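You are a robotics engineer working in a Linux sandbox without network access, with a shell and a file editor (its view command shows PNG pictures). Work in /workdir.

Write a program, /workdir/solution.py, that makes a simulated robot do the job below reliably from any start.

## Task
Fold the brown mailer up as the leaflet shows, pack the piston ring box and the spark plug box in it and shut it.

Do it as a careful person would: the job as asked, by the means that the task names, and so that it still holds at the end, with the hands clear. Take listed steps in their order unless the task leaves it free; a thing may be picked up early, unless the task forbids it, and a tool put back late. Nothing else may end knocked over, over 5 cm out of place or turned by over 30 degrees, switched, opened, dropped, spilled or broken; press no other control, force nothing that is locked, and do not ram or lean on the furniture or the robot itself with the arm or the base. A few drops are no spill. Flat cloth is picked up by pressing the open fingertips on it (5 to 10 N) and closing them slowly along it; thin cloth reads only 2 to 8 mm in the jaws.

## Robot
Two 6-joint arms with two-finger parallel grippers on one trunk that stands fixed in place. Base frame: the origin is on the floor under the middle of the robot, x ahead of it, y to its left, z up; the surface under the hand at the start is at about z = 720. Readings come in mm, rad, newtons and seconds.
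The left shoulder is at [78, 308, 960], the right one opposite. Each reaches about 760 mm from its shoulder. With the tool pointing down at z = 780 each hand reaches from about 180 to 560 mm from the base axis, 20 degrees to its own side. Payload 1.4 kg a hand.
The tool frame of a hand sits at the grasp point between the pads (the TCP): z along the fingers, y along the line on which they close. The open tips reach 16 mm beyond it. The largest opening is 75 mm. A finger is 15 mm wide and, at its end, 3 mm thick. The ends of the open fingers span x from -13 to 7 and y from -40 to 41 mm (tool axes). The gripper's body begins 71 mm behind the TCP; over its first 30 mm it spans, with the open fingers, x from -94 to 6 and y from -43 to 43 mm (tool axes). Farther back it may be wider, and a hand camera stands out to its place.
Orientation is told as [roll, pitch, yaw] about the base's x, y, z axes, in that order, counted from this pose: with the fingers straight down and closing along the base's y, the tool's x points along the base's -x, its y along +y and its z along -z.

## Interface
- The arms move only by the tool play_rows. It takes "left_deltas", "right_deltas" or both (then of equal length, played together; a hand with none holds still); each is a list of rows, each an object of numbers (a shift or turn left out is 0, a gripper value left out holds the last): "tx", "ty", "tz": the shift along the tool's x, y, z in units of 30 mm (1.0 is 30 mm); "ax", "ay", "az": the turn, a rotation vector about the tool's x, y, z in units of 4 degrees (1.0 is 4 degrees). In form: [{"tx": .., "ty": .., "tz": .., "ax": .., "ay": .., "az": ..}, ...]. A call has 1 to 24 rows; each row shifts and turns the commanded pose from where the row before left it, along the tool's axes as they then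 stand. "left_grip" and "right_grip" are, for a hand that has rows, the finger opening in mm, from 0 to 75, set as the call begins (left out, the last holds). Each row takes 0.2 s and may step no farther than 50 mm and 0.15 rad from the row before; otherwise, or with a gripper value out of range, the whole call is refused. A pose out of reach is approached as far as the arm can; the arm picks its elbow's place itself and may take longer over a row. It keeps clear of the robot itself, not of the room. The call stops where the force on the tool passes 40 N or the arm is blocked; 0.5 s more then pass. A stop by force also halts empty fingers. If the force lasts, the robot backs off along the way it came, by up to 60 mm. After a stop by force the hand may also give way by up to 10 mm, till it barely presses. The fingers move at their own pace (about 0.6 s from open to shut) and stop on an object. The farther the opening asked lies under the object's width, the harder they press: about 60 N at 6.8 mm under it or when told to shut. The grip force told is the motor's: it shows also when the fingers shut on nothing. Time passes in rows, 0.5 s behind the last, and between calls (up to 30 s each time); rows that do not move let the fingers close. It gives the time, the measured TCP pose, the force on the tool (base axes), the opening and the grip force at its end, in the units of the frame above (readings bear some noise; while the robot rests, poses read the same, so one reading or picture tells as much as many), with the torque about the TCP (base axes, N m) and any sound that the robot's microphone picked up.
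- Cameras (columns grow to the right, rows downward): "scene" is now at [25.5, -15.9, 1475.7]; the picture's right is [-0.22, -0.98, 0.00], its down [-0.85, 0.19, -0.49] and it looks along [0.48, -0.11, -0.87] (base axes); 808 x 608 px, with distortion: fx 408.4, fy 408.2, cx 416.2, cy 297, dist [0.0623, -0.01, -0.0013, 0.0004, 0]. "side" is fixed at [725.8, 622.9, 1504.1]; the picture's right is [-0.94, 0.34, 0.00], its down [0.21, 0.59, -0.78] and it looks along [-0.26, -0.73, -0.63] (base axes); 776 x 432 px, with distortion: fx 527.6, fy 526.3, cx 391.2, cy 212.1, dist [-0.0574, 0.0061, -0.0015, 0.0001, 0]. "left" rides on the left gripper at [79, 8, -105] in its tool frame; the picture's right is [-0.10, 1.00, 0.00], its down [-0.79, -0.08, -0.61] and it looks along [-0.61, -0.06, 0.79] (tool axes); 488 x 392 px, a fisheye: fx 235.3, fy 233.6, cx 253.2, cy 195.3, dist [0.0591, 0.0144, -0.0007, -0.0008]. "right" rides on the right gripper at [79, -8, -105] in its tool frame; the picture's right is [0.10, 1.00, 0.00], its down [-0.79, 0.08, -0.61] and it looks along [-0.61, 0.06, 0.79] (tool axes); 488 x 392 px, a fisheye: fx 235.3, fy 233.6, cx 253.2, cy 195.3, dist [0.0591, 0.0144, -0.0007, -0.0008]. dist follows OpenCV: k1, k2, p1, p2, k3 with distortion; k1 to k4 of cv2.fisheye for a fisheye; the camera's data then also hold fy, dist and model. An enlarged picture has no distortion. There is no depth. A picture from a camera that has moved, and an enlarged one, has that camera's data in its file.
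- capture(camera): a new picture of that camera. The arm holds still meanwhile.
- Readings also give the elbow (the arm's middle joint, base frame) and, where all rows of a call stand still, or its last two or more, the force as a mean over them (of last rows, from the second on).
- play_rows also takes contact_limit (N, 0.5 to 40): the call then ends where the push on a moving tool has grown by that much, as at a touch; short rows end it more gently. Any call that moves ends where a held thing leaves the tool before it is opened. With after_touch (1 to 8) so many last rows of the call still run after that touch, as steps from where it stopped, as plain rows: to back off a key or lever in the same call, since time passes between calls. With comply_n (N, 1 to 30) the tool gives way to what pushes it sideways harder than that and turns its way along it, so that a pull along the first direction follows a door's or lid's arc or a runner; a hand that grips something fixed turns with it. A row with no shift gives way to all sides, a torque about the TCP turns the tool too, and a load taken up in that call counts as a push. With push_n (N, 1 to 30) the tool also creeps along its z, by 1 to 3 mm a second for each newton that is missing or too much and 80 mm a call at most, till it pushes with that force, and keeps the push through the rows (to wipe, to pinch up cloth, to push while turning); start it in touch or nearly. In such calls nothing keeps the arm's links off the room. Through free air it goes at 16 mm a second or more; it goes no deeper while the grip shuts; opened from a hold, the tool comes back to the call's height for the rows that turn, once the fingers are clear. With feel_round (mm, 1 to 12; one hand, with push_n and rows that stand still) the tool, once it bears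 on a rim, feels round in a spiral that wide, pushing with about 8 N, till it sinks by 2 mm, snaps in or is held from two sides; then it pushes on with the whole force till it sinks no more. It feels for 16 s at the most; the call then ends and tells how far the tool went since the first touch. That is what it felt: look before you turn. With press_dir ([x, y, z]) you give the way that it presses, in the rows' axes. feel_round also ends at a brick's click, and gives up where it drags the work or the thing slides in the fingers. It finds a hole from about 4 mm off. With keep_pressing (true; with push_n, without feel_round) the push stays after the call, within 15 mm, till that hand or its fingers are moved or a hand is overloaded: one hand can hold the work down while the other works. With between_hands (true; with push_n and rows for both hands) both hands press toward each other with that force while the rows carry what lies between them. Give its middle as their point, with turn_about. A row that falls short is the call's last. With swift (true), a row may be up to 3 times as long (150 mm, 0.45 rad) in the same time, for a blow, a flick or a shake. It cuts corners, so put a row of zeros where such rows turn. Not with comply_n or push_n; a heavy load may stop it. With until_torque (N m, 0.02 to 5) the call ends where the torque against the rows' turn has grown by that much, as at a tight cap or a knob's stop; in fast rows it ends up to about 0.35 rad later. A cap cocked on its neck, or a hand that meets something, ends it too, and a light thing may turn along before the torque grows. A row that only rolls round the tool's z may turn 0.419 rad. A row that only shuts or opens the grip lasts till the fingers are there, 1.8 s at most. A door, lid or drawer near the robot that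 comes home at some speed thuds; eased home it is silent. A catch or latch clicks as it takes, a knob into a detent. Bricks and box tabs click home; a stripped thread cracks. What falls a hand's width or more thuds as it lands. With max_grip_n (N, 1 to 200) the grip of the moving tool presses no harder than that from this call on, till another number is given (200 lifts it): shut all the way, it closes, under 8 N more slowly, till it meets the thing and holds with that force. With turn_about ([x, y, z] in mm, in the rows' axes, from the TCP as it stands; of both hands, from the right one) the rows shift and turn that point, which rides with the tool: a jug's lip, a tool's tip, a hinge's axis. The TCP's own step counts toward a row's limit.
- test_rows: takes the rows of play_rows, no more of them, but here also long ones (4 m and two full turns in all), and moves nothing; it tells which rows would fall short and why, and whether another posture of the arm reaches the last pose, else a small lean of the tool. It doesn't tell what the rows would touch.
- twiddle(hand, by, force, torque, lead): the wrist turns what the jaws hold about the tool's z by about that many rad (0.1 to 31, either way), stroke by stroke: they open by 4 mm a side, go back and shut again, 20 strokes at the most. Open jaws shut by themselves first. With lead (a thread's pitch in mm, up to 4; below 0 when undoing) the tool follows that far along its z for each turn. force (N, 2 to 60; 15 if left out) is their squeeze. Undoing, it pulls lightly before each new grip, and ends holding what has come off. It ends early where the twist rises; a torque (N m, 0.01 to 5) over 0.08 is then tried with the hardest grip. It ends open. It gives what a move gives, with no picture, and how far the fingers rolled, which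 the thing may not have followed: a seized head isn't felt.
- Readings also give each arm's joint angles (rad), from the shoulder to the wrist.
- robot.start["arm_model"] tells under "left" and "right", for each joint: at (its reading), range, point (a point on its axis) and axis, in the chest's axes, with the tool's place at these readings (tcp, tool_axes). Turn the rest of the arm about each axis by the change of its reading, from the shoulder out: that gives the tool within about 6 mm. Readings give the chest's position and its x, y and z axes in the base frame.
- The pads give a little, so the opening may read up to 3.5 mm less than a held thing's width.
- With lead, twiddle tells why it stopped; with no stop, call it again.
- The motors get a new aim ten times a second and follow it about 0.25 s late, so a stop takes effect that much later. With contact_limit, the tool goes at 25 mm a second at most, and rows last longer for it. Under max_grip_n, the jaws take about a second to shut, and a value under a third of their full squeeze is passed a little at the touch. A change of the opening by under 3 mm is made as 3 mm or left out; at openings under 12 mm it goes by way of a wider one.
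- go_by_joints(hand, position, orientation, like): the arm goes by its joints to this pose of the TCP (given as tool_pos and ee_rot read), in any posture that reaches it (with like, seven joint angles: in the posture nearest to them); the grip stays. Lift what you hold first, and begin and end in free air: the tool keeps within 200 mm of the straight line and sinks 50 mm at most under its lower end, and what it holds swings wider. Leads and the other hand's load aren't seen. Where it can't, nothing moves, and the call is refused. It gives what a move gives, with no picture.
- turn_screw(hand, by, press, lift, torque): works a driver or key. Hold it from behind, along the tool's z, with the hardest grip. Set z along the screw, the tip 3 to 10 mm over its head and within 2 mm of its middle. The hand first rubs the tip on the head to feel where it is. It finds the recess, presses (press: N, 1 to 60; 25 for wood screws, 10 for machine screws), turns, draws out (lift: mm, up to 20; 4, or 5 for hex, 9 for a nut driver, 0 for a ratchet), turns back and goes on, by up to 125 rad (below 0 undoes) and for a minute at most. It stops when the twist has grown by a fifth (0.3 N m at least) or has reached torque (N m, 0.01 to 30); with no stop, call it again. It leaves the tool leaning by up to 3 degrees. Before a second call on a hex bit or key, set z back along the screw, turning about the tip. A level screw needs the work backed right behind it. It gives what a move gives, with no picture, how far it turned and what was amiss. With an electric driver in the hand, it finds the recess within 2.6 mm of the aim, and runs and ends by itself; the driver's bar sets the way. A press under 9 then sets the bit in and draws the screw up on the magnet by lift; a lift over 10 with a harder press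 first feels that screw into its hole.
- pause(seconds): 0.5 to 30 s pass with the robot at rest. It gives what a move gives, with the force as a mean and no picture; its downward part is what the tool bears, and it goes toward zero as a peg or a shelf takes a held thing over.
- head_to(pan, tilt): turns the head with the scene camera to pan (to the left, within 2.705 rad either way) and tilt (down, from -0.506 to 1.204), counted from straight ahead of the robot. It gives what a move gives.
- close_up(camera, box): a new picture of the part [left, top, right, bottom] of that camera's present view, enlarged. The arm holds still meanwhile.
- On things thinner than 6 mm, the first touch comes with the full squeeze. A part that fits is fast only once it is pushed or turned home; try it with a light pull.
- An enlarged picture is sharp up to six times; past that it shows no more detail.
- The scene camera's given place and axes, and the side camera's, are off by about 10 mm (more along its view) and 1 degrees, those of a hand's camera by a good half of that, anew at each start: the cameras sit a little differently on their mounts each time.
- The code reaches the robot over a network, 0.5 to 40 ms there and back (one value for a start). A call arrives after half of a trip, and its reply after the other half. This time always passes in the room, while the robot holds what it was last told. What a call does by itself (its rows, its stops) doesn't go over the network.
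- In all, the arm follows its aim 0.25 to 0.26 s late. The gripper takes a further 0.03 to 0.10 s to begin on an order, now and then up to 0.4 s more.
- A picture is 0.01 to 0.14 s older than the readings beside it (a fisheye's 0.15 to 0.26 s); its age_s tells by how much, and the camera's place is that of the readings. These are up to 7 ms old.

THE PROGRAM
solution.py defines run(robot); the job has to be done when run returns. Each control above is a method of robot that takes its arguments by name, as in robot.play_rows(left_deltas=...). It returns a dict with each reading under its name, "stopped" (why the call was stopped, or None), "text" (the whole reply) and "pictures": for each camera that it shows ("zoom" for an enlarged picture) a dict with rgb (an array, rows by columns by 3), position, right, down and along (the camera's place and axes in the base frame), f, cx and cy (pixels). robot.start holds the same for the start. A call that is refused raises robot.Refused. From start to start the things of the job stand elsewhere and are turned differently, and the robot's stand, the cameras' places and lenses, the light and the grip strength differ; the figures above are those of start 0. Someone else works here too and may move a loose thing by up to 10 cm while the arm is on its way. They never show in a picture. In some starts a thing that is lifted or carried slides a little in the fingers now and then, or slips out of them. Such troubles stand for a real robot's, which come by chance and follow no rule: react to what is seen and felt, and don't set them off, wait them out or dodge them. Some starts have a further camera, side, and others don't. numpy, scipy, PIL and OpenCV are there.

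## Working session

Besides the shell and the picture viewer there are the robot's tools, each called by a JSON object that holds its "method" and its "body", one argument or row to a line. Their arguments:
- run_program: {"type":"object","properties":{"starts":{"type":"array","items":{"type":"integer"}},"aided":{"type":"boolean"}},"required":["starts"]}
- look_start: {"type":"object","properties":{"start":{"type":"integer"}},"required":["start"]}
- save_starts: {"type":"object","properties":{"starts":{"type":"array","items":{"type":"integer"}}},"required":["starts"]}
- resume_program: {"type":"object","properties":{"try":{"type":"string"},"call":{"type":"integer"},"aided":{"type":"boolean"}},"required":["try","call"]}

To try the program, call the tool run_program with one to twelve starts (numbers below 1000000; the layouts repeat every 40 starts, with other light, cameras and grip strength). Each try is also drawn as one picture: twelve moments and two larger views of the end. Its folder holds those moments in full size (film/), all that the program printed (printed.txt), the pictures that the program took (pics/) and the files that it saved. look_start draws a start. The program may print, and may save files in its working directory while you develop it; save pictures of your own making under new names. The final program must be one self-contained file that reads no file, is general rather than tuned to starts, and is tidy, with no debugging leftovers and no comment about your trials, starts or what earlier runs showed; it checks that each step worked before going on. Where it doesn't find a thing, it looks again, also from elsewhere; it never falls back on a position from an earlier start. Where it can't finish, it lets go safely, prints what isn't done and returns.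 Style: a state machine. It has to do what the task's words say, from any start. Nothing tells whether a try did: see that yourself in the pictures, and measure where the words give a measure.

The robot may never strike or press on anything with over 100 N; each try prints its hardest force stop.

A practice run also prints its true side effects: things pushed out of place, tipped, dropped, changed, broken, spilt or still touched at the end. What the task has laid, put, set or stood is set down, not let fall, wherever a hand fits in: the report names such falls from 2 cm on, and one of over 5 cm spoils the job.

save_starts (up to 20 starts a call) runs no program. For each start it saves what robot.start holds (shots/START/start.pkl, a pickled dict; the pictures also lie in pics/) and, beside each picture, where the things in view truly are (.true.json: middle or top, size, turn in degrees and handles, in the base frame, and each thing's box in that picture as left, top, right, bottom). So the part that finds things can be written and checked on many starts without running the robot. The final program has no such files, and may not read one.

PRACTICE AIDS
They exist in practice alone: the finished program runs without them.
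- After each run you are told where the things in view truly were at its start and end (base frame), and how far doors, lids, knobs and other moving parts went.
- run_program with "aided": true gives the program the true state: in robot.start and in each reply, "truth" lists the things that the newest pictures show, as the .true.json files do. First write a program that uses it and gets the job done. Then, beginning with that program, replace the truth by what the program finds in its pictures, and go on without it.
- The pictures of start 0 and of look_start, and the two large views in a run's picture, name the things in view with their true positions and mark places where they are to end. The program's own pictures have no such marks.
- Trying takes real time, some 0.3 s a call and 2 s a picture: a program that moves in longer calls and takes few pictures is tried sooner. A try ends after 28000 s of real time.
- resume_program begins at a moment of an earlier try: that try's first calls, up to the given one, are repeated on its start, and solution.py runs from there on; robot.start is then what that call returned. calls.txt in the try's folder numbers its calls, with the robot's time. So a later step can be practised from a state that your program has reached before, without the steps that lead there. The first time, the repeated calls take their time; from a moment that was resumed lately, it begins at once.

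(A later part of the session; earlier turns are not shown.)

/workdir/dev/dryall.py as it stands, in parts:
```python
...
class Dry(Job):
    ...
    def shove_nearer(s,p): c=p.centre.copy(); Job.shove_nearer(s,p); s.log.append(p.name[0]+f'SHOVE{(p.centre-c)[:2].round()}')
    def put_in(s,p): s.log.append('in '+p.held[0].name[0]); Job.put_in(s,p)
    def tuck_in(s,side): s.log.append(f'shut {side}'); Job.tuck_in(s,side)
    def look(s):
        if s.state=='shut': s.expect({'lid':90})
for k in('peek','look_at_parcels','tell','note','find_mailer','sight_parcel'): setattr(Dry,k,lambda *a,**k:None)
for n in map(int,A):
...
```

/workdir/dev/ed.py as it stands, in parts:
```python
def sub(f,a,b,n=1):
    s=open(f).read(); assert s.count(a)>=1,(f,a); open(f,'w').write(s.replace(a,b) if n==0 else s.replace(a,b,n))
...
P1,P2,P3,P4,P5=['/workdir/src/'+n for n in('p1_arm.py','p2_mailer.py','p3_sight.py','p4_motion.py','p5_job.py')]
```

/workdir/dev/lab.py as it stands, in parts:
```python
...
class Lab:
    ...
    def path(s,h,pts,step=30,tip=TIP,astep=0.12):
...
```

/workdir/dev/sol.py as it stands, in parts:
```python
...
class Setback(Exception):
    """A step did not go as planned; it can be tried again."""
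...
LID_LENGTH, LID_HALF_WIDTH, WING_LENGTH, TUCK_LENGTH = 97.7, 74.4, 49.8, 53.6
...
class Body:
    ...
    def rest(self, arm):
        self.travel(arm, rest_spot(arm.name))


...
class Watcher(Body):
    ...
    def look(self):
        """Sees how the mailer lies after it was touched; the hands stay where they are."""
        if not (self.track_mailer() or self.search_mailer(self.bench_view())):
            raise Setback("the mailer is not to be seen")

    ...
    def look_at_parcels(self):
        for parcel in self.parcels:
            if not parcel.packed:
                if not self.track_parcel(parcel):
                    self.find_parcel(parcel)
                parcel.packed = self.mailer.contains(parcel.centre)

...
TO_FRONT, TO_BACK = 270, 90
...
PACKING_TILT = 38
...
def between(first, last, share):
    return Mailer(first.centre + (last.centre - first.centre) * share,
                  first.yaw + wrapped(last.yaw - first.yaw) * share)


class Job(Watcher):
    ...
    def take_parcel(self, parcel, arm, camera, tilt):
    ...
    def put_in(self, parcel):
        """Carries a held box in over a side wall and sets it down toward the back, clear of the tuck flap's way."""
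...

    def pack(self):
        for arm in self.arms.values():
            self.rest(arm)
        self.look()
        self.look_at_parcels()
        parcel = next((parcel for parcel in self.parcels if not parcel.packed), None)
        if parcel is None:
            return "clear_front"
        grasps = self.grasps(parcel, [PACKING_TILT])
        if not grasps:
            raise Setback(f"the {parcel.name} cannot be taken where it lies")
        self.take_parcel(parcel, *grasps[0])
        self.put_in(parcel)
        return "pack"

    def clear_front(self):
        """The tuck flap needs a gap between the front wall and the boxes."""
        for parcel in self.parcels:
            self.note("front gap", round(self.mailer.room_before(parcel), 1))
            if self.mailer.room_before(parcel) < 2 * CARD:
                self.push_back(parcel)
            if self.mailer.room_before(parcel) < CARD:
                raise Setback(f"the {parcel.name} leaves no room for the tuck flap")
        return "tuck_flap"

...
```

```bash
cd /workdir; cat src/p4_motion.py; cat dev/build.py
```

```text
# ------------------------------------------------------------------ moving

BACK_OF_BENCH = (410, 65), (560, 500)      # distance from the front edge and height of the ramp and the leaflet


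def rest_spot(name):
    return Spot(vec(290, 420 * SIDES[name], 905), POINTING_DOWN)


def lookout_spot(name):
    return Spot(vec(350, 270 * SIDES[name], 920), lean(0, 0, 125 * SIDES[name]))


def joint_path(corners):
    """Rows of joint angles through the corners, eased at both ends."""
    corners = np.array(corners)
    lengths = abs(np.diff(corners, axis=0) / vec(0.08, 0.08, 0.08, 0.11, 0.11, 0.12)).max(1)
    marks = np.r_[0, np.cumsum(lengths)]
    strides = np.r_[0.5, np.ones(max(0, int(np.ceil(marks[-1] - 1.6)))), 0.6, 0.35, 0.15]
    stations = np.cumsum(strides) / strides.sum() * marks[-1]
    return list(np.transpose([np.interp(stations, marks, joint) for joint in corners.T]))


class Body:
    """Both arms, moved one at a time and kept clear of each other and of the work."""

    def __init__(self, robot):
        self.robot = robot
        self.arms = {side: Arm(name, robot.start) for side, name in ((LEFT, "left"), (RIGHT, "right"))}
        self.mailer = self.edge = self.pinning = None
        self.parcels = []
        self.clicks = 0

    def call(self, control, **arguments):
        reply = getattr(self.robot, control)(**arguments)
        self.clicks += "click" in reply["text"]
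        if "left_tool_pos" in reply:
            for arm in self.arms.values():
                arm.read(reply)
        return reply

    def other(self, arm):
        return self.arms[RIGHT if arm is self.arms[LEFT] else LEFT]

    def after_stop(self, moving, reason):
        """A stop takes the load off both arms; it is harmless where card has merely left loose fingers."""
        holder = self.arms.get(self.pinning)
        for arm in self.arms.values():
            arm.lose_track()
        if "left the tool" not in reason or holder in moving or any(parcel.held for parcel in self.parcels):
            raise Setback(reason)
        if holder:
            goal = holder.goal
            holder.start_over()
            self.move(holder, [goal])

    def after_short_row(self, arm, reason, opening):
        """A row that falls short is harmless where the wrist has merely relaxed as the fingers opened."""
        place = arm.sent[0]
        arm.lose_track()
        if not (opening and "by 0.0 mm" in reason):
            raise Setback(reason)
        arm.sent = place, arm.reading[1]

    def play_together(self, commands, **options):
        """Plays the commands of one arm or both, and goes on where a call ends early for a harmless reason."""
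        for _ in range(15):
            commands = {arm: arm.cut_up(poses or [arm.sent]) for arm, poses in commands.items()}
            count = min(24, max(map(len, commands.values())))
            played = {arm: (poses + poses[-1:] * count)[:count] for arm, poses in commands.items()}
            reply = self.call("play_rows", **{arm.name + "_deltas": arm.rows(poses) for arm, poses in played.items()}, **options)
            short = re.search(r"(left|right) hand out of reach.*", reply["text"])
            hitch = reply["stopped"] or short and short[0]
            row = int(re.search(r"row (\d+)|$", hitch or "")[1] or count)
            for arm, poses in played.items():
                arm.sent = poses[row - 1]
            if reply["stopped"]:
                self.after_stop(played, hitch)
            elif short:
                self.after_short_row(self.arms[SIDES[short[1]] * LEFT], hitch, bool(options))
            else:
                options = {}
            commands = {arm: poses[min(row, count - bool(hitch)):] for arm, poses in commands.items()}
            if not any(commands.values()):
                return
        raise Setback("the arm is stopped again and again")

    def play(self, arm, commands, grip=None, squeeze=200):
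        options = {} if grip is None else {arm.name + "_grip": float(grip), "max_grip_n": float(squeeze)}
        self.play_together({arm: commands}, **options)

    def move(self, arm, spots, pace=12, **options):
        self.play(arm, arm.follow(spots, pace), **options)

    def work(self, arm, spots, pace=12, **options):
        """Moves through spots that are given in the mailer's frame."""
        self.move(arm, [self.mailer.placed(spot) for spot in spots], pace, **options)

    def set_grip(self, arm, opening, squeeze=200):
        self.play(arm, [arm.sent] * (6 if squeeze < 200 else 2), grip=opening, squeeze=squeeze)

    def touch_down(self, arm, spot, force):
        """Sets the fingertips gently on a spot (base frame) and presses down."""
        self.move(arm, [spot.shifted(7 * Z)])
        self.settle(arm, 2.5)
        self.play(arm, arm.follow([replace(spot, force=-3 * Z)], 2.5) + arm.follow([replace(spot, force=-force * Z)], 12))

    def settle(self, arm, within=1.2):
        for _ in range(3):
            if np.linalg.norm(arm.miss()) < within:
                break
            before = arm.motors
            self.play(arm, arm.nudge())
            arm.slack = np.clip(arm.slack + arm.motors - before, -BACKLASH, BACKLASH)

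    def go_by_joints(self, arm, spot):
        """The one move to an absolute pose; after it the commanded pose is known."""
        (tcp, axes), = arm.follow([spot], np.inf)[-1:]
        turned = Rotation.from_matrix(axes @ POINTING_DOWN).as_euler("xyz")
        reply = self.call("go_by_joints", hand=arm.name, position=tcp.tolist(), orientation=turned.tolist(),
                          like=np.insert(arm.wanted, 2, 0).tolist())
        if reply["stopped"]:
            self.after_stop([arm], reply["stopped"])
        arm.sent, arm.adrift = (tcp, axes), False

    def depth(self, points):
        """How far behind the bench's front edge points are."""
        normal, offset = self.edge
        return points @ normal - offset

    def gap_to_back(self, balls):
        """How far the balls are from what stands along the back of the bench."""
        if self.edge is None:
            return np.inf
        depth, height = self.depth(balls[:, :3]), balls[:, 2] - BENCH
        return min((np.hypot(np.maximum(back - depth, 0), np.maximum(height - top, 0)) - balls[:, 3]).min()
                   for back, top in BACK_OF_BENCH)

    def room_at(self, arm, spot, gap):
        """How comfortable a spot is for an arm: below 0 it is out of reach or too near the trunk."""
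        margin = arm.margin(spot)
        if margin < 0.06:
            return margin - 0.06
        balls = arm_balls(arm.name, arm.joints_for(spot), gap)
        return min(margin - 0.06, (gap_to_trunk(balls) - 20) / 100, (self.gap_to_back(balls) - 10) / 100, 0.25)

    def clearance(self, arm, q, gap):
        balls, other = arm_balls(arm.name, q, gap), self.other(arm)
        gaps = [(balls[:, 2] - balls[:, 3]).min() - BENCH, self.gap_to_back(balls), gap_to_trunk(balls) - 5,
                gap_between(balls, arm_balls(other.name, other.wanted, other.gap)) - 10]
        gaps += [parcel.gap_to(balls) for parcel in self.parcels if not parcel.held]
        if self.mailer:
            gaps += self.mailer.gaps_to(balls).values()
        return min(gaps)

    def route(self, arm, end, gap):
        """The first of a few ways through the air that keeps clear of everything, else the clearest."""
        def raised(q, by):
            tcp, axes = links(arm.name, q)[:2]
            higher, margin = solve(arm.name, tcp + by * Z, axes)
            return higher if margin > 0.05 or by == 0 else None

        start = arm.wanted
        rest = arm.joints_for(rest_spot(arm.name))
        heights = sorted(product((0, 40, 90, 150), repeat=2), key=sum)
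        ways = [[start, raised(start, up), *by, raised(end, down), end] for by in ([], [rest]) for up, down in heights]
        ends = [(links(arm.name, q)[0], self.clearance(arm, q, gap)) for q in (start, end)]
        best, best_slack = None, -np.inf
        for corners in ways:
            if any(corner is None for corner in corners):
                continue
            path, slack = joint_path(corners), np.inf
            for q in path[:-1]:
                tcp = links(arm.name, q)[0]
                needed = min(22, *(room + 0.1 * np.linalg.norm(tcp - place) - 3 for place, room in ends))
                slack = min(slack, self.clearance(arm, q, gap) - needed)
                if slack < min(best_slack, 0):
                    break
            if slack > best_slack:
                best, best_slack = path, slack
            if slack >= 0:
                break
        return best

    def travel(self, arm, spot, grip=None):
        if arm.margin(spot) < -0.05:
            raise Setback(f"the {arm.name} hand cannot reach {spot.point.round()}")
        if arm.adrift:
            with suppress(self.robot.Refused):
                self.go_by_joints(arm, arm.goal)
        path = self.route(arm, arm.joints_for(spot), max(arm.gap, grip or 0))
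        self.play(arm, arm.swing(path[:-1]) + [arm.step_to(spot)], grip=grip)

    def rest(self, arm):
        self.travel(arm, rest_spot(arm.name))


# ------------------------------------------------------------------ looking

HEAD_PAN, HEAD_TILT = -0.05, 1.05
SHOULDER_PLATE = np.array([(105, y, 850, 68) for y in range(-400, 401, 30)], float)
OWN_HAND_BALLS = 31
GOOD_SHARE, GOOD_PARCEL = 0.62, 0.6


class Watcher(Body):
    """The body with its three cameras, and what they tell of the work and of the arms' own errors."""

    def __init__(self, robot):
        super().__init__(robot)
        pictures = robot.start["pictures"]
        self.belief = Belief()
        self.casts = {name: colour_cast(pictures[name]) for name in ("scene", *SIDES)}
        self.mounts = {arm.name: fit_mount(Camera.of(pictures[arm.name]).seen_from(*arm.reading)) for arm in self.arms.values()}
        self.head = None

    def adopt(self):
        self.mailer = mailer_of(self.belief.state)
        for arm in self.arms.values():
            arm.offset = arm_error(self.belief.state, arm.name)

    def expect(self, angles, spread=12):
        for hinge, angle in angles.items():
            self.belief.expect(hinge_index(hinge), angle, spread)
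        self.adopt()

    def hiding(self, looking=None):
        """Balls for what the robot hides from a camera."""
        balls = [] if looking else [SHOULDER_PLATE]
        for arm in self.arms.values():
            filled = arm_balls(arm.name, arm.joints(), arm.gap)
            balls.append(filled[:OWN_HAND_BALLS] + (0, 0, 0, 3) if arm is looking else filled + (0, 0, 0, 8))
        return np.vstack(balls)

    def head_view(self, point, radius):
        """An enlarged picture of what lies within a radius of a point."""
        size = vec(*self.head.picture["rgb"].shape[1::-1])
        half = np.minimum(self.head.picture["f"] * radius / np.linalg.norm(point - self.head.position) * size / size[1], size / 2)
        middle = np.clip(self.head.project(point), half, size - half)
        box = np.r_[middle - half, middle + half].round().astype(int).tolist()
        picture = self.call("close_up", camera="scene", box=box)["pictures"]["zoom"]
        return View(Camera.of(picture), self.casts["scene"], self.hiding())

    def hand_view(self, arm):
        time.sleep(0.4)
        picture = self.call("capture", camera=arm.name)["pictures"][arm.name]
        if self.mounts[arm.name][1] < 0.7 and arm.gap > 74:
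            anew = fit_mount(Camera.of(picture).seen_from(*arm.reading))
            self.mounts[arm.name] = max(self.mounts[arm.name], anew, key=lambda mount: mount[1])
        self.belief.expect(SLACK[arm.name], 0, SLACK_SPREAD)
        self.belief.loosen(ZEROS[arm.name], 0.03)
        self.adopt()
        return View(replace(self.mounts[arm.name][0], picture=picture), self.casts[arm.name], self.hiding(arm), arm)

    def explain(self, view, needed=GOOD_SHARE):
        state, information, share = self.belief.fit(view)
        if share >= needed:
            self.belief.accept(state, information)
            self.adopt()
        return share >= needed

    def bench_view(self):
        return self.head_view(vec(460, -20, BENCH), 420)

    def wide_views(self):
        """The whole bench as the head sees it, and then as each hand does from high up."""
        yield self.bench_view()
        for arm in self.arms.values():
            self.travel(arm, lookout_spot(arm.name), grip=75)
            view = self.hand_view(arm)
            self.rest(arm)
            yield view

    def search_mailer(self, view):
        """Whether a view shows the mailer anywhere on the bench."""
        known = self.belief.state.copy(), self.belief.covariance.copy()
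        for place in self.belief.search(view):
            self.belief.expect(PLACE, place, (10, 10, 4))
            if self.explain(view, 0.5):
                return True
        self.belief.state, self.belief.covariance = known
        return False

    def track_mailer(self):
        """Whether the head sees the mailer about where and as it is believed to be."""
        view = self.head_view(self.mailer.to_base(vec(0, 50, 50)), 205)
        for place, hinges in (((2.5, 2.5, 1.2), 3.2), ((12, 12, 6), 10)):
            self.belief.loosen(PLACE, place)
            self.belief.loosen(HINGES, hinges)
            if self.explain(view):
                return True
        return False

    def look(self):
        """Sees how the mailer lies after it was touched; the hands stay where they are."""
        if not (self.track_mailer() or self.search_mailer(self.bench_view())):
            raise Setback("the mailer is not to be seen")

    def find_mailer(self):
        if not any(self.search_mailer(view) for view in self.wide_views()):
            raise Setback("the mailer is nowhere to be seen")
        self.track_mailer()

    def sight(self, arm, load=np.zeros((0, 4))):
        """Sees from a hand where its fingers truly are; a mailer that is not where it was is a setback."""
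        self.belief.loosen(PLACE, (0.5, 0.5, 0.15))
        self.belief.loosen(HINGES, 0.7)
        view = self.hand_view(arm)
        view.balls = np.vstack([view.balls, load])
        if not self.explain(view, 0.5):
            before = self.mailer
            self.look()
            if np.linalg.norm(self.mailer.to_base(FLOOR_CORNERS) - before.to_base(FLOOR_CORNERS), axis=1).max() > 10:
                raise Setback("the mailer has moved")
            self.explain(view, 0.35)
        return view

    def refit(self, view, parcel, reach):
        """A box as a view shows it, and how well; a large turn is believed only where it fits clearly better."""
        near, turned = (fit_parcel(view, view.camera(self.belief.state), parcel, reach, twist) for twist in (20, 90))
        return turned if turned[1] > near[1] + 0.1 else near

    def sight_parcel(self, arm, parcel):
        """Sees from a hand just where a box lies; one that is not about as it was believed is a setback."""
        view = self.hand_view(arm)
        self.explain(view, 0.5)
        found, score = self.refit(view, parcel, 20)
        turned = wrapped(found.yaw - parcel.yaw, 180)
        self.note("parcel from hand", round(score, 2), found.centre - parcel.centre, turned)
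        if score < GOOD_PARCEL:
            raise Setback(f"the {parcel.name} is not where it was")
        parcel.centre, parcel.yaw = found.centre, found.yaw
        if abs(turned) > 35:
            raise Setback(f"the {parcel.name} is turned another way")

    def track_parcel(self, parcel):
        """Whether the head sees a box about where it is believed to be."""
        if parcel.centre is None:
            return False
        view, lying = self.head_view(parcel.centre, 130), parcel.lying_at(*parcel.centre[:2])
        if self.mailer.contains(parcel.centre):
            lying.centre += CARD * Z
            view.balls = np.vstack([view.balls, self.mailer.front_balls()])
        found, score = self.refit(view, lying, 24)
        if score > GOOD_PARCEL:
            parcel.centre, parcel.yaw = found.centre, found.yaw
        return score > GOOD_PARCEL

    def find_parcel(self, parcel):
        for view in self.wide_views():
            found, score = search_parcel(view, view.camera(self.belief.state), parcel)
            if score > 0.3:
                parcel.centre, parcel.yaw = parcel.lying_at(*found.centre[:2]).centre, found.yaw
                if self.track_parcel(parcel) or score > GOOD_PARCEL or self.mailer.contains(parcel.centre):
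                    return
        raise Setback(f"the {parcel.name} is nowhere to be seen")

    def look_at_parcels(self):
        for parcel in self.parcels:
            if not parcel.packed:
                if not self.track_parcel(parcel):
                    self.find_parcel(parcel)
                parcel.packed = self.mailer.contains(parcel.centre)

    def calibrate(self, arm):
        """A look at the flat blank from two sides tells the arm's errors."""
        side = SIDES[arm.name]
        x, y, _ = self.mailer.to_base(40 * Y)
        for swing, tilt in ((0, 5), (50 * side, 30)):
            for nearer in range(0, 300, 15):
                point = vec(np.clip(x - nearer / 2, 360, 430), side * np.clip(side * y + 70 + nearer, -40, 250), BENCH + 110)
                away = bearing(point - arm_base(arm.name))
                spot = Spot(point, lean(away - swing, tilt, away + 180 + swing))
                if arm.margin(spot) > 0.15:
                    break
            self.travel(arm, spot, grip=75)
            self.sight(arm)
        self.rest(arm)

    def survey(self):
        """Takes the hands out of the view, then finds the mailer, the boxes and the bench's edge."""
        for arm in self.arms.values():
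            self.go_by_joints(arm, rest_spot(arm.name))
        self.call("head_to", pan=HEAD_PAN, tilt=HEAD_TILT)
        self.head = Camera.of(self.call("capture", camera="scene")["pictures"]["scene"])
        self.belief.state[PLACE] = 400, -100, -90
        self.find_mailer()
        for arm in self.arms.values():
            self.calibrate(arm)
        self.look_at_parcels()
        view, on_bench = self.bench_view(), np.array([thing.centre for thing in (self.mailer, *self.parcels)])
        self.edge = find_bench_edge(view, view.camera(self.belief.state), on_bench)[1:]
"""build.py [final | aid [TRY CALL [STATE]]] [-s STOPSTATE] : concatenates src into solution.py"""
import sys,glob,json
a=sys.argv[1:]; opts={}
while len(a)>1 and a[-2].startswith('--'): opts[a[-2][2:]]=a[-1]; a=a[:-2]
code=''.join(open(f).read() for f in sorted(glob.glob('/workdir/src/p*.py')))
open('/workdir/dev/sol.py','w').write(code)
if a and a[0]=='final': code=''.join(l for l in code.splitlines(True) if not l.strip().startswith(('self.tell(','self.peek(','self.note(')))
if a and a[0]!='final':
    opts.update(mode=a[0],src=a[1] if len(a)>1 else None,call=int(a[2]) if len(a)>2 else None,state=a[3] if len(a)>3 else None)
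    code+=f"\nOPTS={opts!r}\n"+open('/workdir/dev/wrap.py').read()
if a: open('/workdir/solution.py','w').write(code)
```

```bash
cd /workdir; for n in INNER_WALL LID_HALF_WIDTH LID_LENGTH OUTER_WALL TUCK_LENGTH WALL_TOP WING_LENGTH TO_BACK; do echo "$n: $(grep -n -w $n src/*.py dev/*.py | grep -v sol.py | tr '\n' '|' | cut -c1-300)"; done; cat src/p2_mailer.py; cat dev/ed.py
```

```text
INNER_WALL: src/p2_mailer.py:7:OUTER_WALL, WALL_TOP, INNER_WALL = 59.0, 6.9, 56.2|
LID_HALF_WIDTH: src/p2_mailer.py:6:LID_LENGTH, LID_HALF_WIDTH, WING_LENGTH, TUCK_LENGTH = 97.7, 74.4, 49.8, 53.6|
LID_LENGTH: src/p2_mailer.py:6:LID_LENGTH, LID_HALF_WIDTH, WING_LENGTH, TUCK_LENGTH = 97.7, 74.4, 49.8, 53.6|
OUTER_WALL: src/p2_mailer.py:7:OUTER_WALL, WALL_TOP, INNER_WALL = 59.0, 6.9, 56.2|
TUCK_LENGTH: src/p2_mailer.py:6:LID_LENGTH, LID_HALF_WIDTH, WING_LENGTH, TUCK_LENGTH = 97.7, 74.4, 49.8, 53.6|
WALL_TOP: src/p2_mailer.py:7:OUTER_WALL, WALL_TOP, INNER_WALL = 59.0, 6.9, 56.2|
WING_LENGTH: src/p2_mailer.py:6:LID_LENGTH, LID_HALF_WIDTH, WING_LENGTH, TUCK_LENGTH = 97.7, 74.4, 49.8, 53.6|
TO_BACK: src/p5_job.py:8:TO_FRONT, TO_BACK = 270, 90|
# ------------------------------------------------------------------ the mailer

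CARD = 2.8
HALF_WIDTH, HALF_DEPTH, HEIGHT = 85.7, 50.5, 58.8
EAR_HINGE, EAR_LENGTH = 82.4, 46.0
LID_LENGTH, LID_HALF_WIDTH, WING_LENGTH, TUCK_LENGTH = 97.7, 74.4, 49.8, 53.6
OUTER_WALL, WALL_TOP, INNER_WALL = 59.0, 6.9, 56.2
LEFT, RIGHT = -1, 1


@dataclass
class Panel:
    """A piece of the flat blank with the hinge that joins it to its parent."""
    parent: str
    pivot: np.ndarray
    axis: np.ndarray
    outline: np.ndarray


def sided(side, name):
    return ("right " if side == RIGHT else "left ") + name


def make_panels():
    def symmetric(half):
        return np.array(half + [(-x, y) for x, y in half[::-1]])

    ear = np.array([(82.4, 53.8), (124.5, 53.8), (128.4, 57.7), (128.4, 91.3), (104, 106.2), (82.4, 107.4)])
    wing = np.array([(74.4, 112.1), (85, 114.2), (95, 119.3), (105, 128), (115, 140), (124.2, 153.8),
                     (124.2, 183.6), (74.4, 201)])
    outer = np.array([(85.7, -50.5), (90, -52), (144.7, -52), (144.7, 52), (90, 52), (85.7, 50.5)])
    top = np.array([(144.7, -47.8), (151.6, -47.8), (151.6, 47.8), (144.7, 47.8)])
    inner = np.array([(151.6, -47.8), (207.8, -44.8), (207.8, 44.8), (151.6, 47.8)])
    panels = {
        "floor": Panel(None, 0 * X, X, symmetric([(85.7, -50.5), (85.7, 50.5)])),
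        "front wall": Panel("floor", -50.5 * Y, -X, symmetric(
            [(3.3, -99), (8.5, -102.8), (11, -109.4), (82.4, -109.4), (82.4, -50.5)])),
        "back wall": Panel("floor", 50.5 * Y, X, symmetric([(82.4, 50.5), (82.4, 109.3)])),
        "lid": Panel("back wall", 109.3 * Y, X, symmetric([(74.4, 109.3), (74.4, 207)])),
        "tuck flap": Panel("lid", 207 * Y, X, symmetric(
            [(69.9, 207), (69.9, 238.6), (68.1, 247.1), (63.4, 254.1), (56.3, 258.9), (48, 260.6)]))}
    for side in (LEFT, RIGHT):
        for name, parent, hinge, outline in (
                ("front ear", "front wall", 82.4, ear * (1, -1)), ("back ear", "back wall", 82.4, ear),
                ("outer wall", "floor", 85.7, outer), ("wall top", sided(side, "outer wall"), 144.7, top),
                ("inner wall", sided(side, "wall top"), 151.6, inner), ("lid wing", "lid", 74.4, wing)):
            panels[sided(side, name)] = Panel(parent, side * hinge * X, -side * Y, outline * (side, 1))
    return panels


PANELS = make_panels()
NAMES = list(PANELS)
FLOOR_CORNERS = np.c_[PANELS["floor"].outline, np.zeros(4)]


RASTER_ORIGIN = vec(215, 115)
SLOTS = [np.array([(80.7, -11), (76.3, -11), (76.3, 11), (80.7, 11)]) * (side, 1) for side in (LEFT, RIGHT)]


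def blank_raster():
    """The flat blank at half a millimetre a cell: which panel lies there."""
    raster = np.full((770, 860), -1, np.int16)
    for index, outline in [*enumerate(panel.outline for panel in PANELS.values()), *((-1, slot) for slot in SLOTS)]:
        cv2.fillPoly(raster, [((outline + RASTER_ORIGIN) * 16).astype(np.int32)], index, shift=3)
    return raster


BLANK = blank_raster()


def panel_at(points):
    columns, rows = np.moveaxis((points[..., :2] + RASTER_ORIGIN) * 2 + 0.5, -1, 0)
    return BLANK[np.clip(rows, 0, BLANK.shape[0] - 1).astype(int), np.clip(columns, 0, BLANK.shape[1] - 1).astype(int)]


def inside(outline, points):
    a, b = outline, np.roll(outline, -1, 0)
    x, y = points[:, :1], points[:, 1:2]
    crossing = a[:, 0] + (y - a[:, 1]) * (b[:, 0] - a[:, 0]) / (b[:, 1] - a[:, 1] + 1e-12)
    return (((a[:, 1] > y) != (b[:, 1] > y)) & (x < crossing)).sum(1) % 2 == 1


def distance_to(outline, points):
    """Distance in the plane from points to a polygon, 0 inside it."""
    edges = np.roll(outline, -1, 0) - outline
    offsets = points[:, None, :2] - outline
    shares = np.clip((offsets * edges).sum(2) / (edges ** 2).sum(1), 0, 1)
    return np.linalg.norm(offsets - shares[..., None] * edges, axis=2).min(1) * ~inside(outline, points)


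def panel_frames(angles):
    """For each panel the rotation and shift from the flat blank's mid-plane to the mailer's frame."""
    frames = {"floor": (np.eye(3), Z * CARD / 2)}
    for name, panel in PANELS.items():
        if panel.parent:
            fold = about(panel.axis, angles.get(name, 0))
            axes, shift = frames[panel.parent]
            frames[name] = axes @ fold, axes @ (panel.pivot - fold @ panel.pivot) + shift
    return frames


def on_panel(name, angles, x, y, z=0):
    """Where a point of the flat blank gets to, and its panel's axes."""
    axes, shift = panel_frames(angles)[name]
    return axes @ vec(x, y, z) + shift, axes


def against(angles, point, axes, force=0.0, off=0.0, face=1):
    """Shut fingers that push on the card's outer face (-1: inner), their tip at a point of the blank and never lower."""
    place, panel = on_panel(NAMES[panel_at(vec(*point))], angles, *point)
    in_plane = [index for index, (other, _) in enumerate(panel_frames(angles).values()) if other[:, 2] @ panel[:, 2] > 0.95]
    panel = panel * (1, 1, face)
    normal = panel[:, 2]
    back = unit(-normal + Z * max(0, normal[2]))
    ridges, way = (FINGER_RIDGES - TIP) @ axes.T @ panel + CARD / 2 * Z, back @ panel
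    depths = -ridges[:, 2] / way[2]
    on_card = np.isin(panel_at((ridges + depths[:, None] * way)[:, :2] + point), in_plane)
    push = normal - 0.5 * min(0, axes[:, 2] @ normal) * axes[:, 2]
    return Spot(place + (depths[on_card].max(initial=CARD / 2) + off) * back, axes, force * push / (push @ normal))


@dataclass
class Mailer:
    centre: np.ndarray
    yaw: float
    angles: dict = field(default_factory=lambda: dict.fromkeys(NAMES[1:], 0.0))

    @property
    def axes(self):
        return about(Z, self.yaw)

    def to_base(self, points):
        return points @ self.axes.T + self.centre

    def from_base(self, points):
        return (points - self.centre) @ self.axes

    def placed(self, spot):
        axes = self.axes
        return Spot(self.to_base(spot.point), axes @ spot.axes, axes @ spot.force, spot.tip)

    def front_balls(self):
        """Balls that fill the upright front wall."""
        points = self.to_base(np.array(list(product(steps(-80, 80, 8), [-HALF_DEPTH], steps(20, HEIGHT, 8)))))
        return np.c_[points, np.full(len(points), 7)]

    def room_before(self, parcel):
        """How far behind the inside of the front wall a packed box begins."""
        return HALF_DEPTH - CARD / 2 + self.from_base(parcel.centre)[1] - parcel.size[0] / 2

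    def contains(self, point):
        """Whether a point lies between the four walls, once these stand."""
        standing = min(self.angles[sided(side, "outer wall")] for side in (LEFT, RIGHT)) > 75
        return bool(standing and (abs(self.from_base(point)[:2]) < (HALF_WIDTH - 12, HALF_DEPTH - 8)).all())

    def gaps_to(self, balls):
        """For each panel how far it is from the nearest of the balls."""
        points, gaps = self.from_base(balls[:, :3]), {}
        for name, (axes, shift) in panel_frames(self.angles).items():
            flat = (points - shift) @ axes
            gaps[name] = (np.hypot(distance_to(PANELS[name].outline, flat), flat[:, 2]) - balls[:, 3]).min() - CARD / 2
        return gaps


@dataclass
class Parcel:
    """One of the two boxes to be packed; its yaw is the bearing of its length."""
    name: str
    size: np.ndarray
    green: bool
    berth: float            # where along X it is to lie in the mailer
    centre: np.ndarray = None
    yaw: float = 0.0
    held: tuple = None      # while it is carried: the arm, where that took it, and the fingers' gap
    packed: bool = False

    def lying_at(self, x, y):
        return replace(self, centre=vec(x, y, BENCH + self.size[2] / 2))

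    def extent(self, direction):
        """How long the box is along a direction."""
        return abs(direction @ about(Z, self.yaw)) @ self.size

    def ball(self):
        """One ball that holds the box however it is turned."""
        return vec(*self.centre[:2], BENCH, np.linalg.norm(self.size[:2]) / 2)[None]

    def balls(self):
        spans = (self.size - self.size[2]) / 2
        grid = np.array(list(product(*(steps(-span, span, 14) for span in spans))))
        return np.c_[grid @ about(Z, self.yaw).T + self.centre, np.full(len(grid), 0.75 * self.size[2])]

    def gap_to(self, balls):
        if self.centre is None:
            return np.inf
        outside = np.maximum(abs((balls[:, :3] - self.centre) @ about(Z, self.yaw)) - self.size / 2, 0)
        return (np.linalg.norm(outside, axis=1) - balls[:, 3]).min()


def sub(f,a,b,n=1):
    s=open(f).read(); assert s.count(a)>=1,(f,a); open(f,'w').write(s.replace(a,b) if n==0 else s.replace(a,b,n))
def between(f,a,b,new):
    s=open(f).read(); i=s.index(a); j=s.index(b,i); open(f,'w').write(s[:i]+new+s[j:])
P1,P2,P3,P4,P5=['/workdir/src/'+n for n in('p1_arm.py','p2_mailer.py','p3_sight.py','p4_motion.py','p5_job.py')]
```

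```bash
cd /workdir; python3 - <<'EOF'
import sys; sys.path.insert(0,'dev')
from ed import *
sub(P2,"""LID_LENGTH, LID_HALF_WIDTH, WING_LENGTH, TUCK_LENGTH = 97.7, 74.4, 49.8, 53.6
OUTER_WALL, WALL_TOP, INNER_WALL = 59.0, 6.9, 56.2
""","")
sub(P5,"TO_FRONT, TO_BACK = 270, 90","TO_FRONT = 270")
between(P5,"    def pack(self):","    def clear_front(self):",'''    def take_stock(self):
        for arm in self.arms.values():
            self.rest(arm)
        self.look()
        self.look_at_parcels()

    def pack(self):
        self.take_stock()
        for parcel in self.parcels:
            if not parcel.packed:
                grasps = self.grasps(parcel, [PACKING_TILT])
                if not grasps:
                    raise Setback(f"the {parcel.name} cannot be taken where it lies")
                self.take_parcel(parcel, *grasps[0])
                self.put_in(parcel)
                self.take_stock()
                if not parcel.packed:
                    raise Setback(f"the {parcel.name} is not in the mailer")
        return "clear_front"

''')
sub('dev/dryall.py',"Job.put_in(s,p)\n","Job.put_in(s,p); p.packed=True\n")
sub('dev/dryall.py',"'sight_parcel'):","'sight_parcel','track_parcel'):")
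EOF
grep -n "TO_BACK" dev/*.py | grep -v sol.py | head; awk 'length>130{print FILENAME": "FNR": "length}' src/*.py; python3 dev/build.py final; cd dev; OMP_NUM_THREADS=1 timeout 200 python3 dryall.py 3 7; cat wrap.py
```

```text
src/p3_sight.py: 242: 132
src/p3_sight.py: 279: 136
src/p3_sight.py: 297: 131
src/p3_sight.py: 459: 133
src/p5_job.py: 336: 131
src/p5_job.py: 394: 131
src/p5_job.py: 877: 131
src/p5_job.py: 885: 136
3 e255 [410. -95.] sl>645,209 pSHOVE[-48.  64.] pSHOVE[-48.  64.] pr>511,80 pl>646,118 leg60/50 in l in l shut 1 | 322c 2567r 13s 
      park/shove_nearer r reach 5; back_wall/push l reach 5
7 e265 [ 415. -105.] pl>661,209 sr>404,-42 sl>661,103 leg88/12 leg88/12 in l in l shut 1 | 320c 2562r 11s 
      back_wall/raise_wall r back 0; back_wall/push l reach 1; second_wing/unpin r reach 2
import sys,os,pickle,glob,time,types,json
sys.path.insert(0,'/workdir/dev')
import lab as OLD
np.set_printoptions(precision=1,suppress=True,linewidth=200)
LONG={v:k for k,v in OLD.SHORT.items()}
class Tap:
    "counts calls, keeps truth, saves pictures with their context"
    def __init__(s,robot,n=0): s.r=robot; s.Refused=robot.Refused; s.start=robot.start; s.n=n; s.fresh={}; s.job=None; s.last=robot.start
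    def __getattr__(s,name):
        def f(**kw):
            s.n+=1; r=getattr(s.r,name)(**kw)
            for l in r['text'].split('\n'):
                if any(w in l for w in('sound','heard','out of reach','click','thud')): print(f'   [{s.n}] TEXT',l[:200])
            if r.get('stopped'): print(f'   [{s.n}] STOP',r['stopped'])
            if 'left_tool_pos' in r: s.last=r
            if name=='play_rows' and s.job:
              for a in [a for a in s.job.arms.values() if a.name+'_deltas' in kw]:
                a.read(r); A=s.job.mailer.axes if s.job.mailer else np.eye(3); o=s.job.mailer.centre if s.job.mailer else 0
                with open('log.txt','a') as fh: print(f"[{s.n}] {a.name[0]} n{len(kw[a.name+'_deltas'])} goal",(a.goal.point-o)@A,'ff',a.goal.force@A,'miss',a.miss()@A,'rot',np.degrees(turn_vector(a.goal.axes@a.spot().axes.T))@A,'F',np.array(r[a.name+'_ft_force'])@A,'g',a.gap,r[a.name+'_grip_force'],'oF',round(r[s.job.other(a).name+'_ft_force'][2]),'| lead',np.degrees(a.lead),'lack',np.degrees(a.wanted-a.joints()),file=fh)
            if r.get('pictures') and name in('capture','close_up'):
                s.fresh={t['name']:t for t in r.get('truth',[])}
                for k,c in r['pictures'].items():
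                    j=s.job; c=dict(c); c['rgb']=cv2.imencode('.png',c['rgb'])[1]
                    with open('data.pkl','ab') as fh: pickle.dump(dict(n=s.n,name=name,kw=kw,pic=c,truth=s.fresh,state=j.state,job=freeze(j)),fh)
            return r
        return f
class P(pickle.Pickler):
    def persistent_id(s,o):
        if isinstance(o,Tap): return 'tap'
        if isinstance(o,type) and globals().get(o.__name__) is o and o.__module__==Tap.__module__: return 'C'+o.__name__
def freeze(o):
    import io,copyreg
    def enc(x,memo):
        if id(x) in memo: return memo[id(x)]
        if isinstance(x,Tap): return None
        if type(x).__module__==Tap.__module__:
            d=memo[id(x)]={'__class':type(x).__name__}; d.update({k:enc(v,memo) for k,v in vars(x).items()}); return d
        if type(x) is dict: return {k:(np.zeros(v.shape[:2]+(0,),np.uint8) if k=='rgb' else enc(v,memo)) for k,v in x.items()}
        if type(x) in(list,tuple): return type(x)(enc(v,memo) for v in x)
        return x
    return pickle.dumps(enc(o,{}))
def thaw(b):
    def dec(x,memo):
        if id(x) in memo: return memo[id(x)]
        if type(x) is dict and '__class' in x:
            o=memo[id(x)]=object.__new__(globals()[x['__class']]); o.__dict__.update({k:dec(v,memo) for k,v in x.items() if k!='__class'}); return o
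        if type(x) is dict: return {k:dec(v,memo) for k,v in x.items()}
        if type(x) in(list,tuple): return type(x)(dec(v,memo) for v in x)
        return x
    return dec(pickle.loads(b),{})
def angles_text(A): return ' '.join(f"{OLD.SHORT[k]}={v:.0f}" for k,v in A.items() if abs(v)>1.5)
def overlay(view,state,k=1.0):
    im=cv2.resize((255*(view.given.picture['rgb'][...,::-1]/255.)**.7).astype(np.uint8),None,fx=k,fy=k,interpolation=cv2.INTER_CUBIC)
    e=view.edges(state); a=view.agreement(e)
    for u,f,g,dk in zip(e.pixels,e.free,a,e.dark): cv2.circle(im,tuple(((u+.5)*k*8-4).astype(int)),10 if dk else 6,((0,255,0) if f else (255,255,0)) if g>.5 else ((0,0,255) if f else (255,0,255)),-1,cv2.LINE_AA,3)
    return im
def truth_text(s,compare=False):
    T=s.robot.fresh; m=T.get('brown mailer'); A={k:T['brown mailer '+k]['now'] for k in NAMES[1:] if 'brown mailer '+k in T}; B=s.mailer.angles
    t=f"box {m['centre'][0]:.0f},{m['centre'][1]:.0f},{m['centre'][2]-721:.0f} {m['yaw']:.0f} t{m['tilt']} | " if m else ''
    if not T: return f"est {s.mailer.centre[0]:.0f},{s.mailer.centre[1]:.0f} {s.mailer.yaw:.0f} | "+angles_text(B)
    for k in ('piston ring box','spark plug box'):
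        if m and k in T and np.linalg.norm(np.subtract(T[k]['centre'],m['centre']))<160: t+=f"{k[:5]} {(np.subtract(T[k]['centre'],(*m['centre'][:2],720))@about(Z,m['yaw']))} {wrapped(T[k]['yaw']-m['yaw']-90,180):.0f} | "
    if A.get('left inner wall',0)>90 and A.get('right inner wall',0)>90: A={k:v for k,v in A.items() if k.split()[-1] in('lid','wing','flap') or k in('front wall','back wall')}
    return t+' '.join(f"{OLD.SHORT[k]}={v:.0f}"+(f"[{B[k]:.0f}]" if compare and abs(B[k]-v)>(1.5 if k in('back wall','front wall') else 5) else '') for k,v in A.items() if abs(v)>2.5 or compare and abs(B[k]-v)>5)
def explain(s,view,needed=GOOD_SHARE,orig=Watcher.explain,fit=Belief.fit):
    got=[]; Belief.fit=lambda b,v:got.append(fit(b,v)) or got[0]; a=view.arm
    def tip(st): tcp,ax=links(a.name,view.joints+arm_error(st,a.name))[:2]; return mailer_of(st).from_base(tcp+ax@TIP)
    old=s.belief.state.copy()
    if a: old[SLACK[a.name]]=np.degrees(a.offset)-old[ZEROS[a.name]]
    ok=orig(s,view,needed); Belief.fit=fit; st,_,share=got[0]
    cv2.imwrite(f"v{s.robot.n:03d}_{s.state}_{a.name if a else 'scene'}.jpg",overlay(view,st,1.5 if a else 1))
    if a:
        t=f"[{s.robot.n}] sight {a.name[0]} {share:.2f} corr {tip(st)-tip(old)}"
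        if not ok or abs(tip(st)-tip(old)).max()>7: print(t)
        else: print(t,file=open('log.txt','a'))
    else: print(f"[{s.robot.n}] LOOK {share:.2f}",truth_text(s,True) if s.mailer else '')
    return ok
Watcher.explain=explain
def peek(s,tag='',side=False):
    if OPTS['mode']!='aid': return
    if side and not hasattr(s,'sidecam'): s.sidecam={k:v for k,v in s.call('capture',camera='side')['pictures']['side'].items() if k!='rgb'}
    if side:
        u=OLD.project(s.sidecam,s.mailer.to_base(vec(0,0,50)))[0]; h=60; im=s.call('close_up',camera='side',box=[int(u[0]-h*1.33),int(u[1]-h),int(u[0]+h*1.33),int(u[1]+h)])['pictures']['zoom']['rgb']
    else: im=s.head_view(s.mailer.to_base(vec(0,10,40)),150).given.picture['rgb']
    cv2.imwrite(f"v{s.robot.n:03d}_{tag}_peek.jpg",im[...,::-1]); print(f'[{s.robot.n}] peek {tag}',truth_text(s))
Job.peek=peek
def tell(s,arm,tag=''):
    m=s.mailer; print(f'   [{s.robot.n}] {tag} {arm.name[0]} goal',m.from_base(arm.goal.point),'miss',arm.miss()@m.axes,'F',np.array(s.robot.last[arm.name+'_ft_force'])@m.axes,'gap',arm.gap,s.robot.last.get(arm.name+'_grip_force'))
Job.tell=tell
exec(open('/workdir/dev/exp.py').read())
def patch(job):
    for p,b in zip(job.parcels,(-19,34)): p.berth=b
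    job.setbacks=Counter()
    job.clicks=getattr(job,'clicks',0); job.stage=getattr(job,'stage',job.state if job.state in STAGES else STAGES[0])
    for a in job.arms.values():
        a.adrift=getattr(a,'adrift',False)
        if not hasattr(a,'slack'): a.slack=BACKLASH*np.clip(a.lead/PLAY,-1,1)
def run(robot):
    import builtins
    def quiet(*a,file=None):
        t=' '.join(map(str,a))
        if file: return builtins.print(t,file=file)
        with open('trace.txt','a') as f: builtins.print(t,file=f)
        if OPTS.get('quiet') is None or t.startswith(('Setback','Not done','The ')): builtins.print(f'[{tap.n}] '*t.startswith('Setback')+t)
    globals().update(print=quiet,PATIENCE=int(OPTS.get('patience',0)))
    if OPTS['src']:
        src=glob.glob(f"/workdir/runs/{OPTS['src']}*")[0]; job=thaw(pickle.load(open(src+'/state.pkl','rb'))[OPTS['call']]); tap=job.robot=Tap(robot,OPTS['call']); patch(job)
        if OPTS['state']: job.state=OPTS['state']
        if 'target' in OPTS: x,y,a=eval(OPTS['target']); job.target=Mailer(vec(x,y,720),a)
    else:
        tap=Tap(robot); job=Job(tap)
    tap.job=job; hist={}; step=type(job).step
    def logged(s):
        hist[tap.n]=freeze(s); pickle.dump(hist,open('state.pkl','wb'))
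        stamp=f"{time.strftime('%H:%M:%S')} t={tap.last['clock']:.0f} cpu={time.process_time():.0f}"
        if s.state==OPTS.get('stop'): print(f'== [{tap.n}] stop before',s.state,stamp); raise SystemExit
        if s.state=='park' and tap.n<40: print('edge',bearing(s.edge[0]).round(1),round(s.edge[1]),'target',s.target.centre,[(p.centre.round(),round(p.yaw)) for p in s.parcels])
        print(f'== [{tap.n}]',s.state,stamp); return step(s)
    type(job).step=logged
    try: job.run()
    except SystemExit: pass
    builtins.print('END',tap.n,job.state,time.strftime('%H:%M:%S'),f'cpu={time.process_time():.0f}')
Job.note=lambda s,*a:print(f'   [{s.robot.n}]',*a)
if OPTS.get('blind'):
    def wide(s,orig=Watcher.wide_views):
        for v in islice(orig(s),1,None):
            T=s.robot.fresh; cv2.imwrite(f"v{s.robot.n:03d}_lookout.jpg",v.given.picture['rgb'][...,::-1])
            for p in s.parcels:
                f,sc=search_parcel(v,v.camera(s.belief.state),p); print('lookout',v.arm.name,p.name,round(sc,2),None if f.centre is None else f.centre,T.get(p.name,{}).get('centre'))
            yield v
    Watcher.wide_views=wide
```

```bash
cd /workdir; python3 -m py_compile solution.py && grep -c "" solution.py; grep -n "tell(\|peek(\|note(" solution.py; python3 -m pyflakes solution.py 2>&1 | head; cp -r src src_087
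```

```text
2257
python3.13: No module named pyflakes
```

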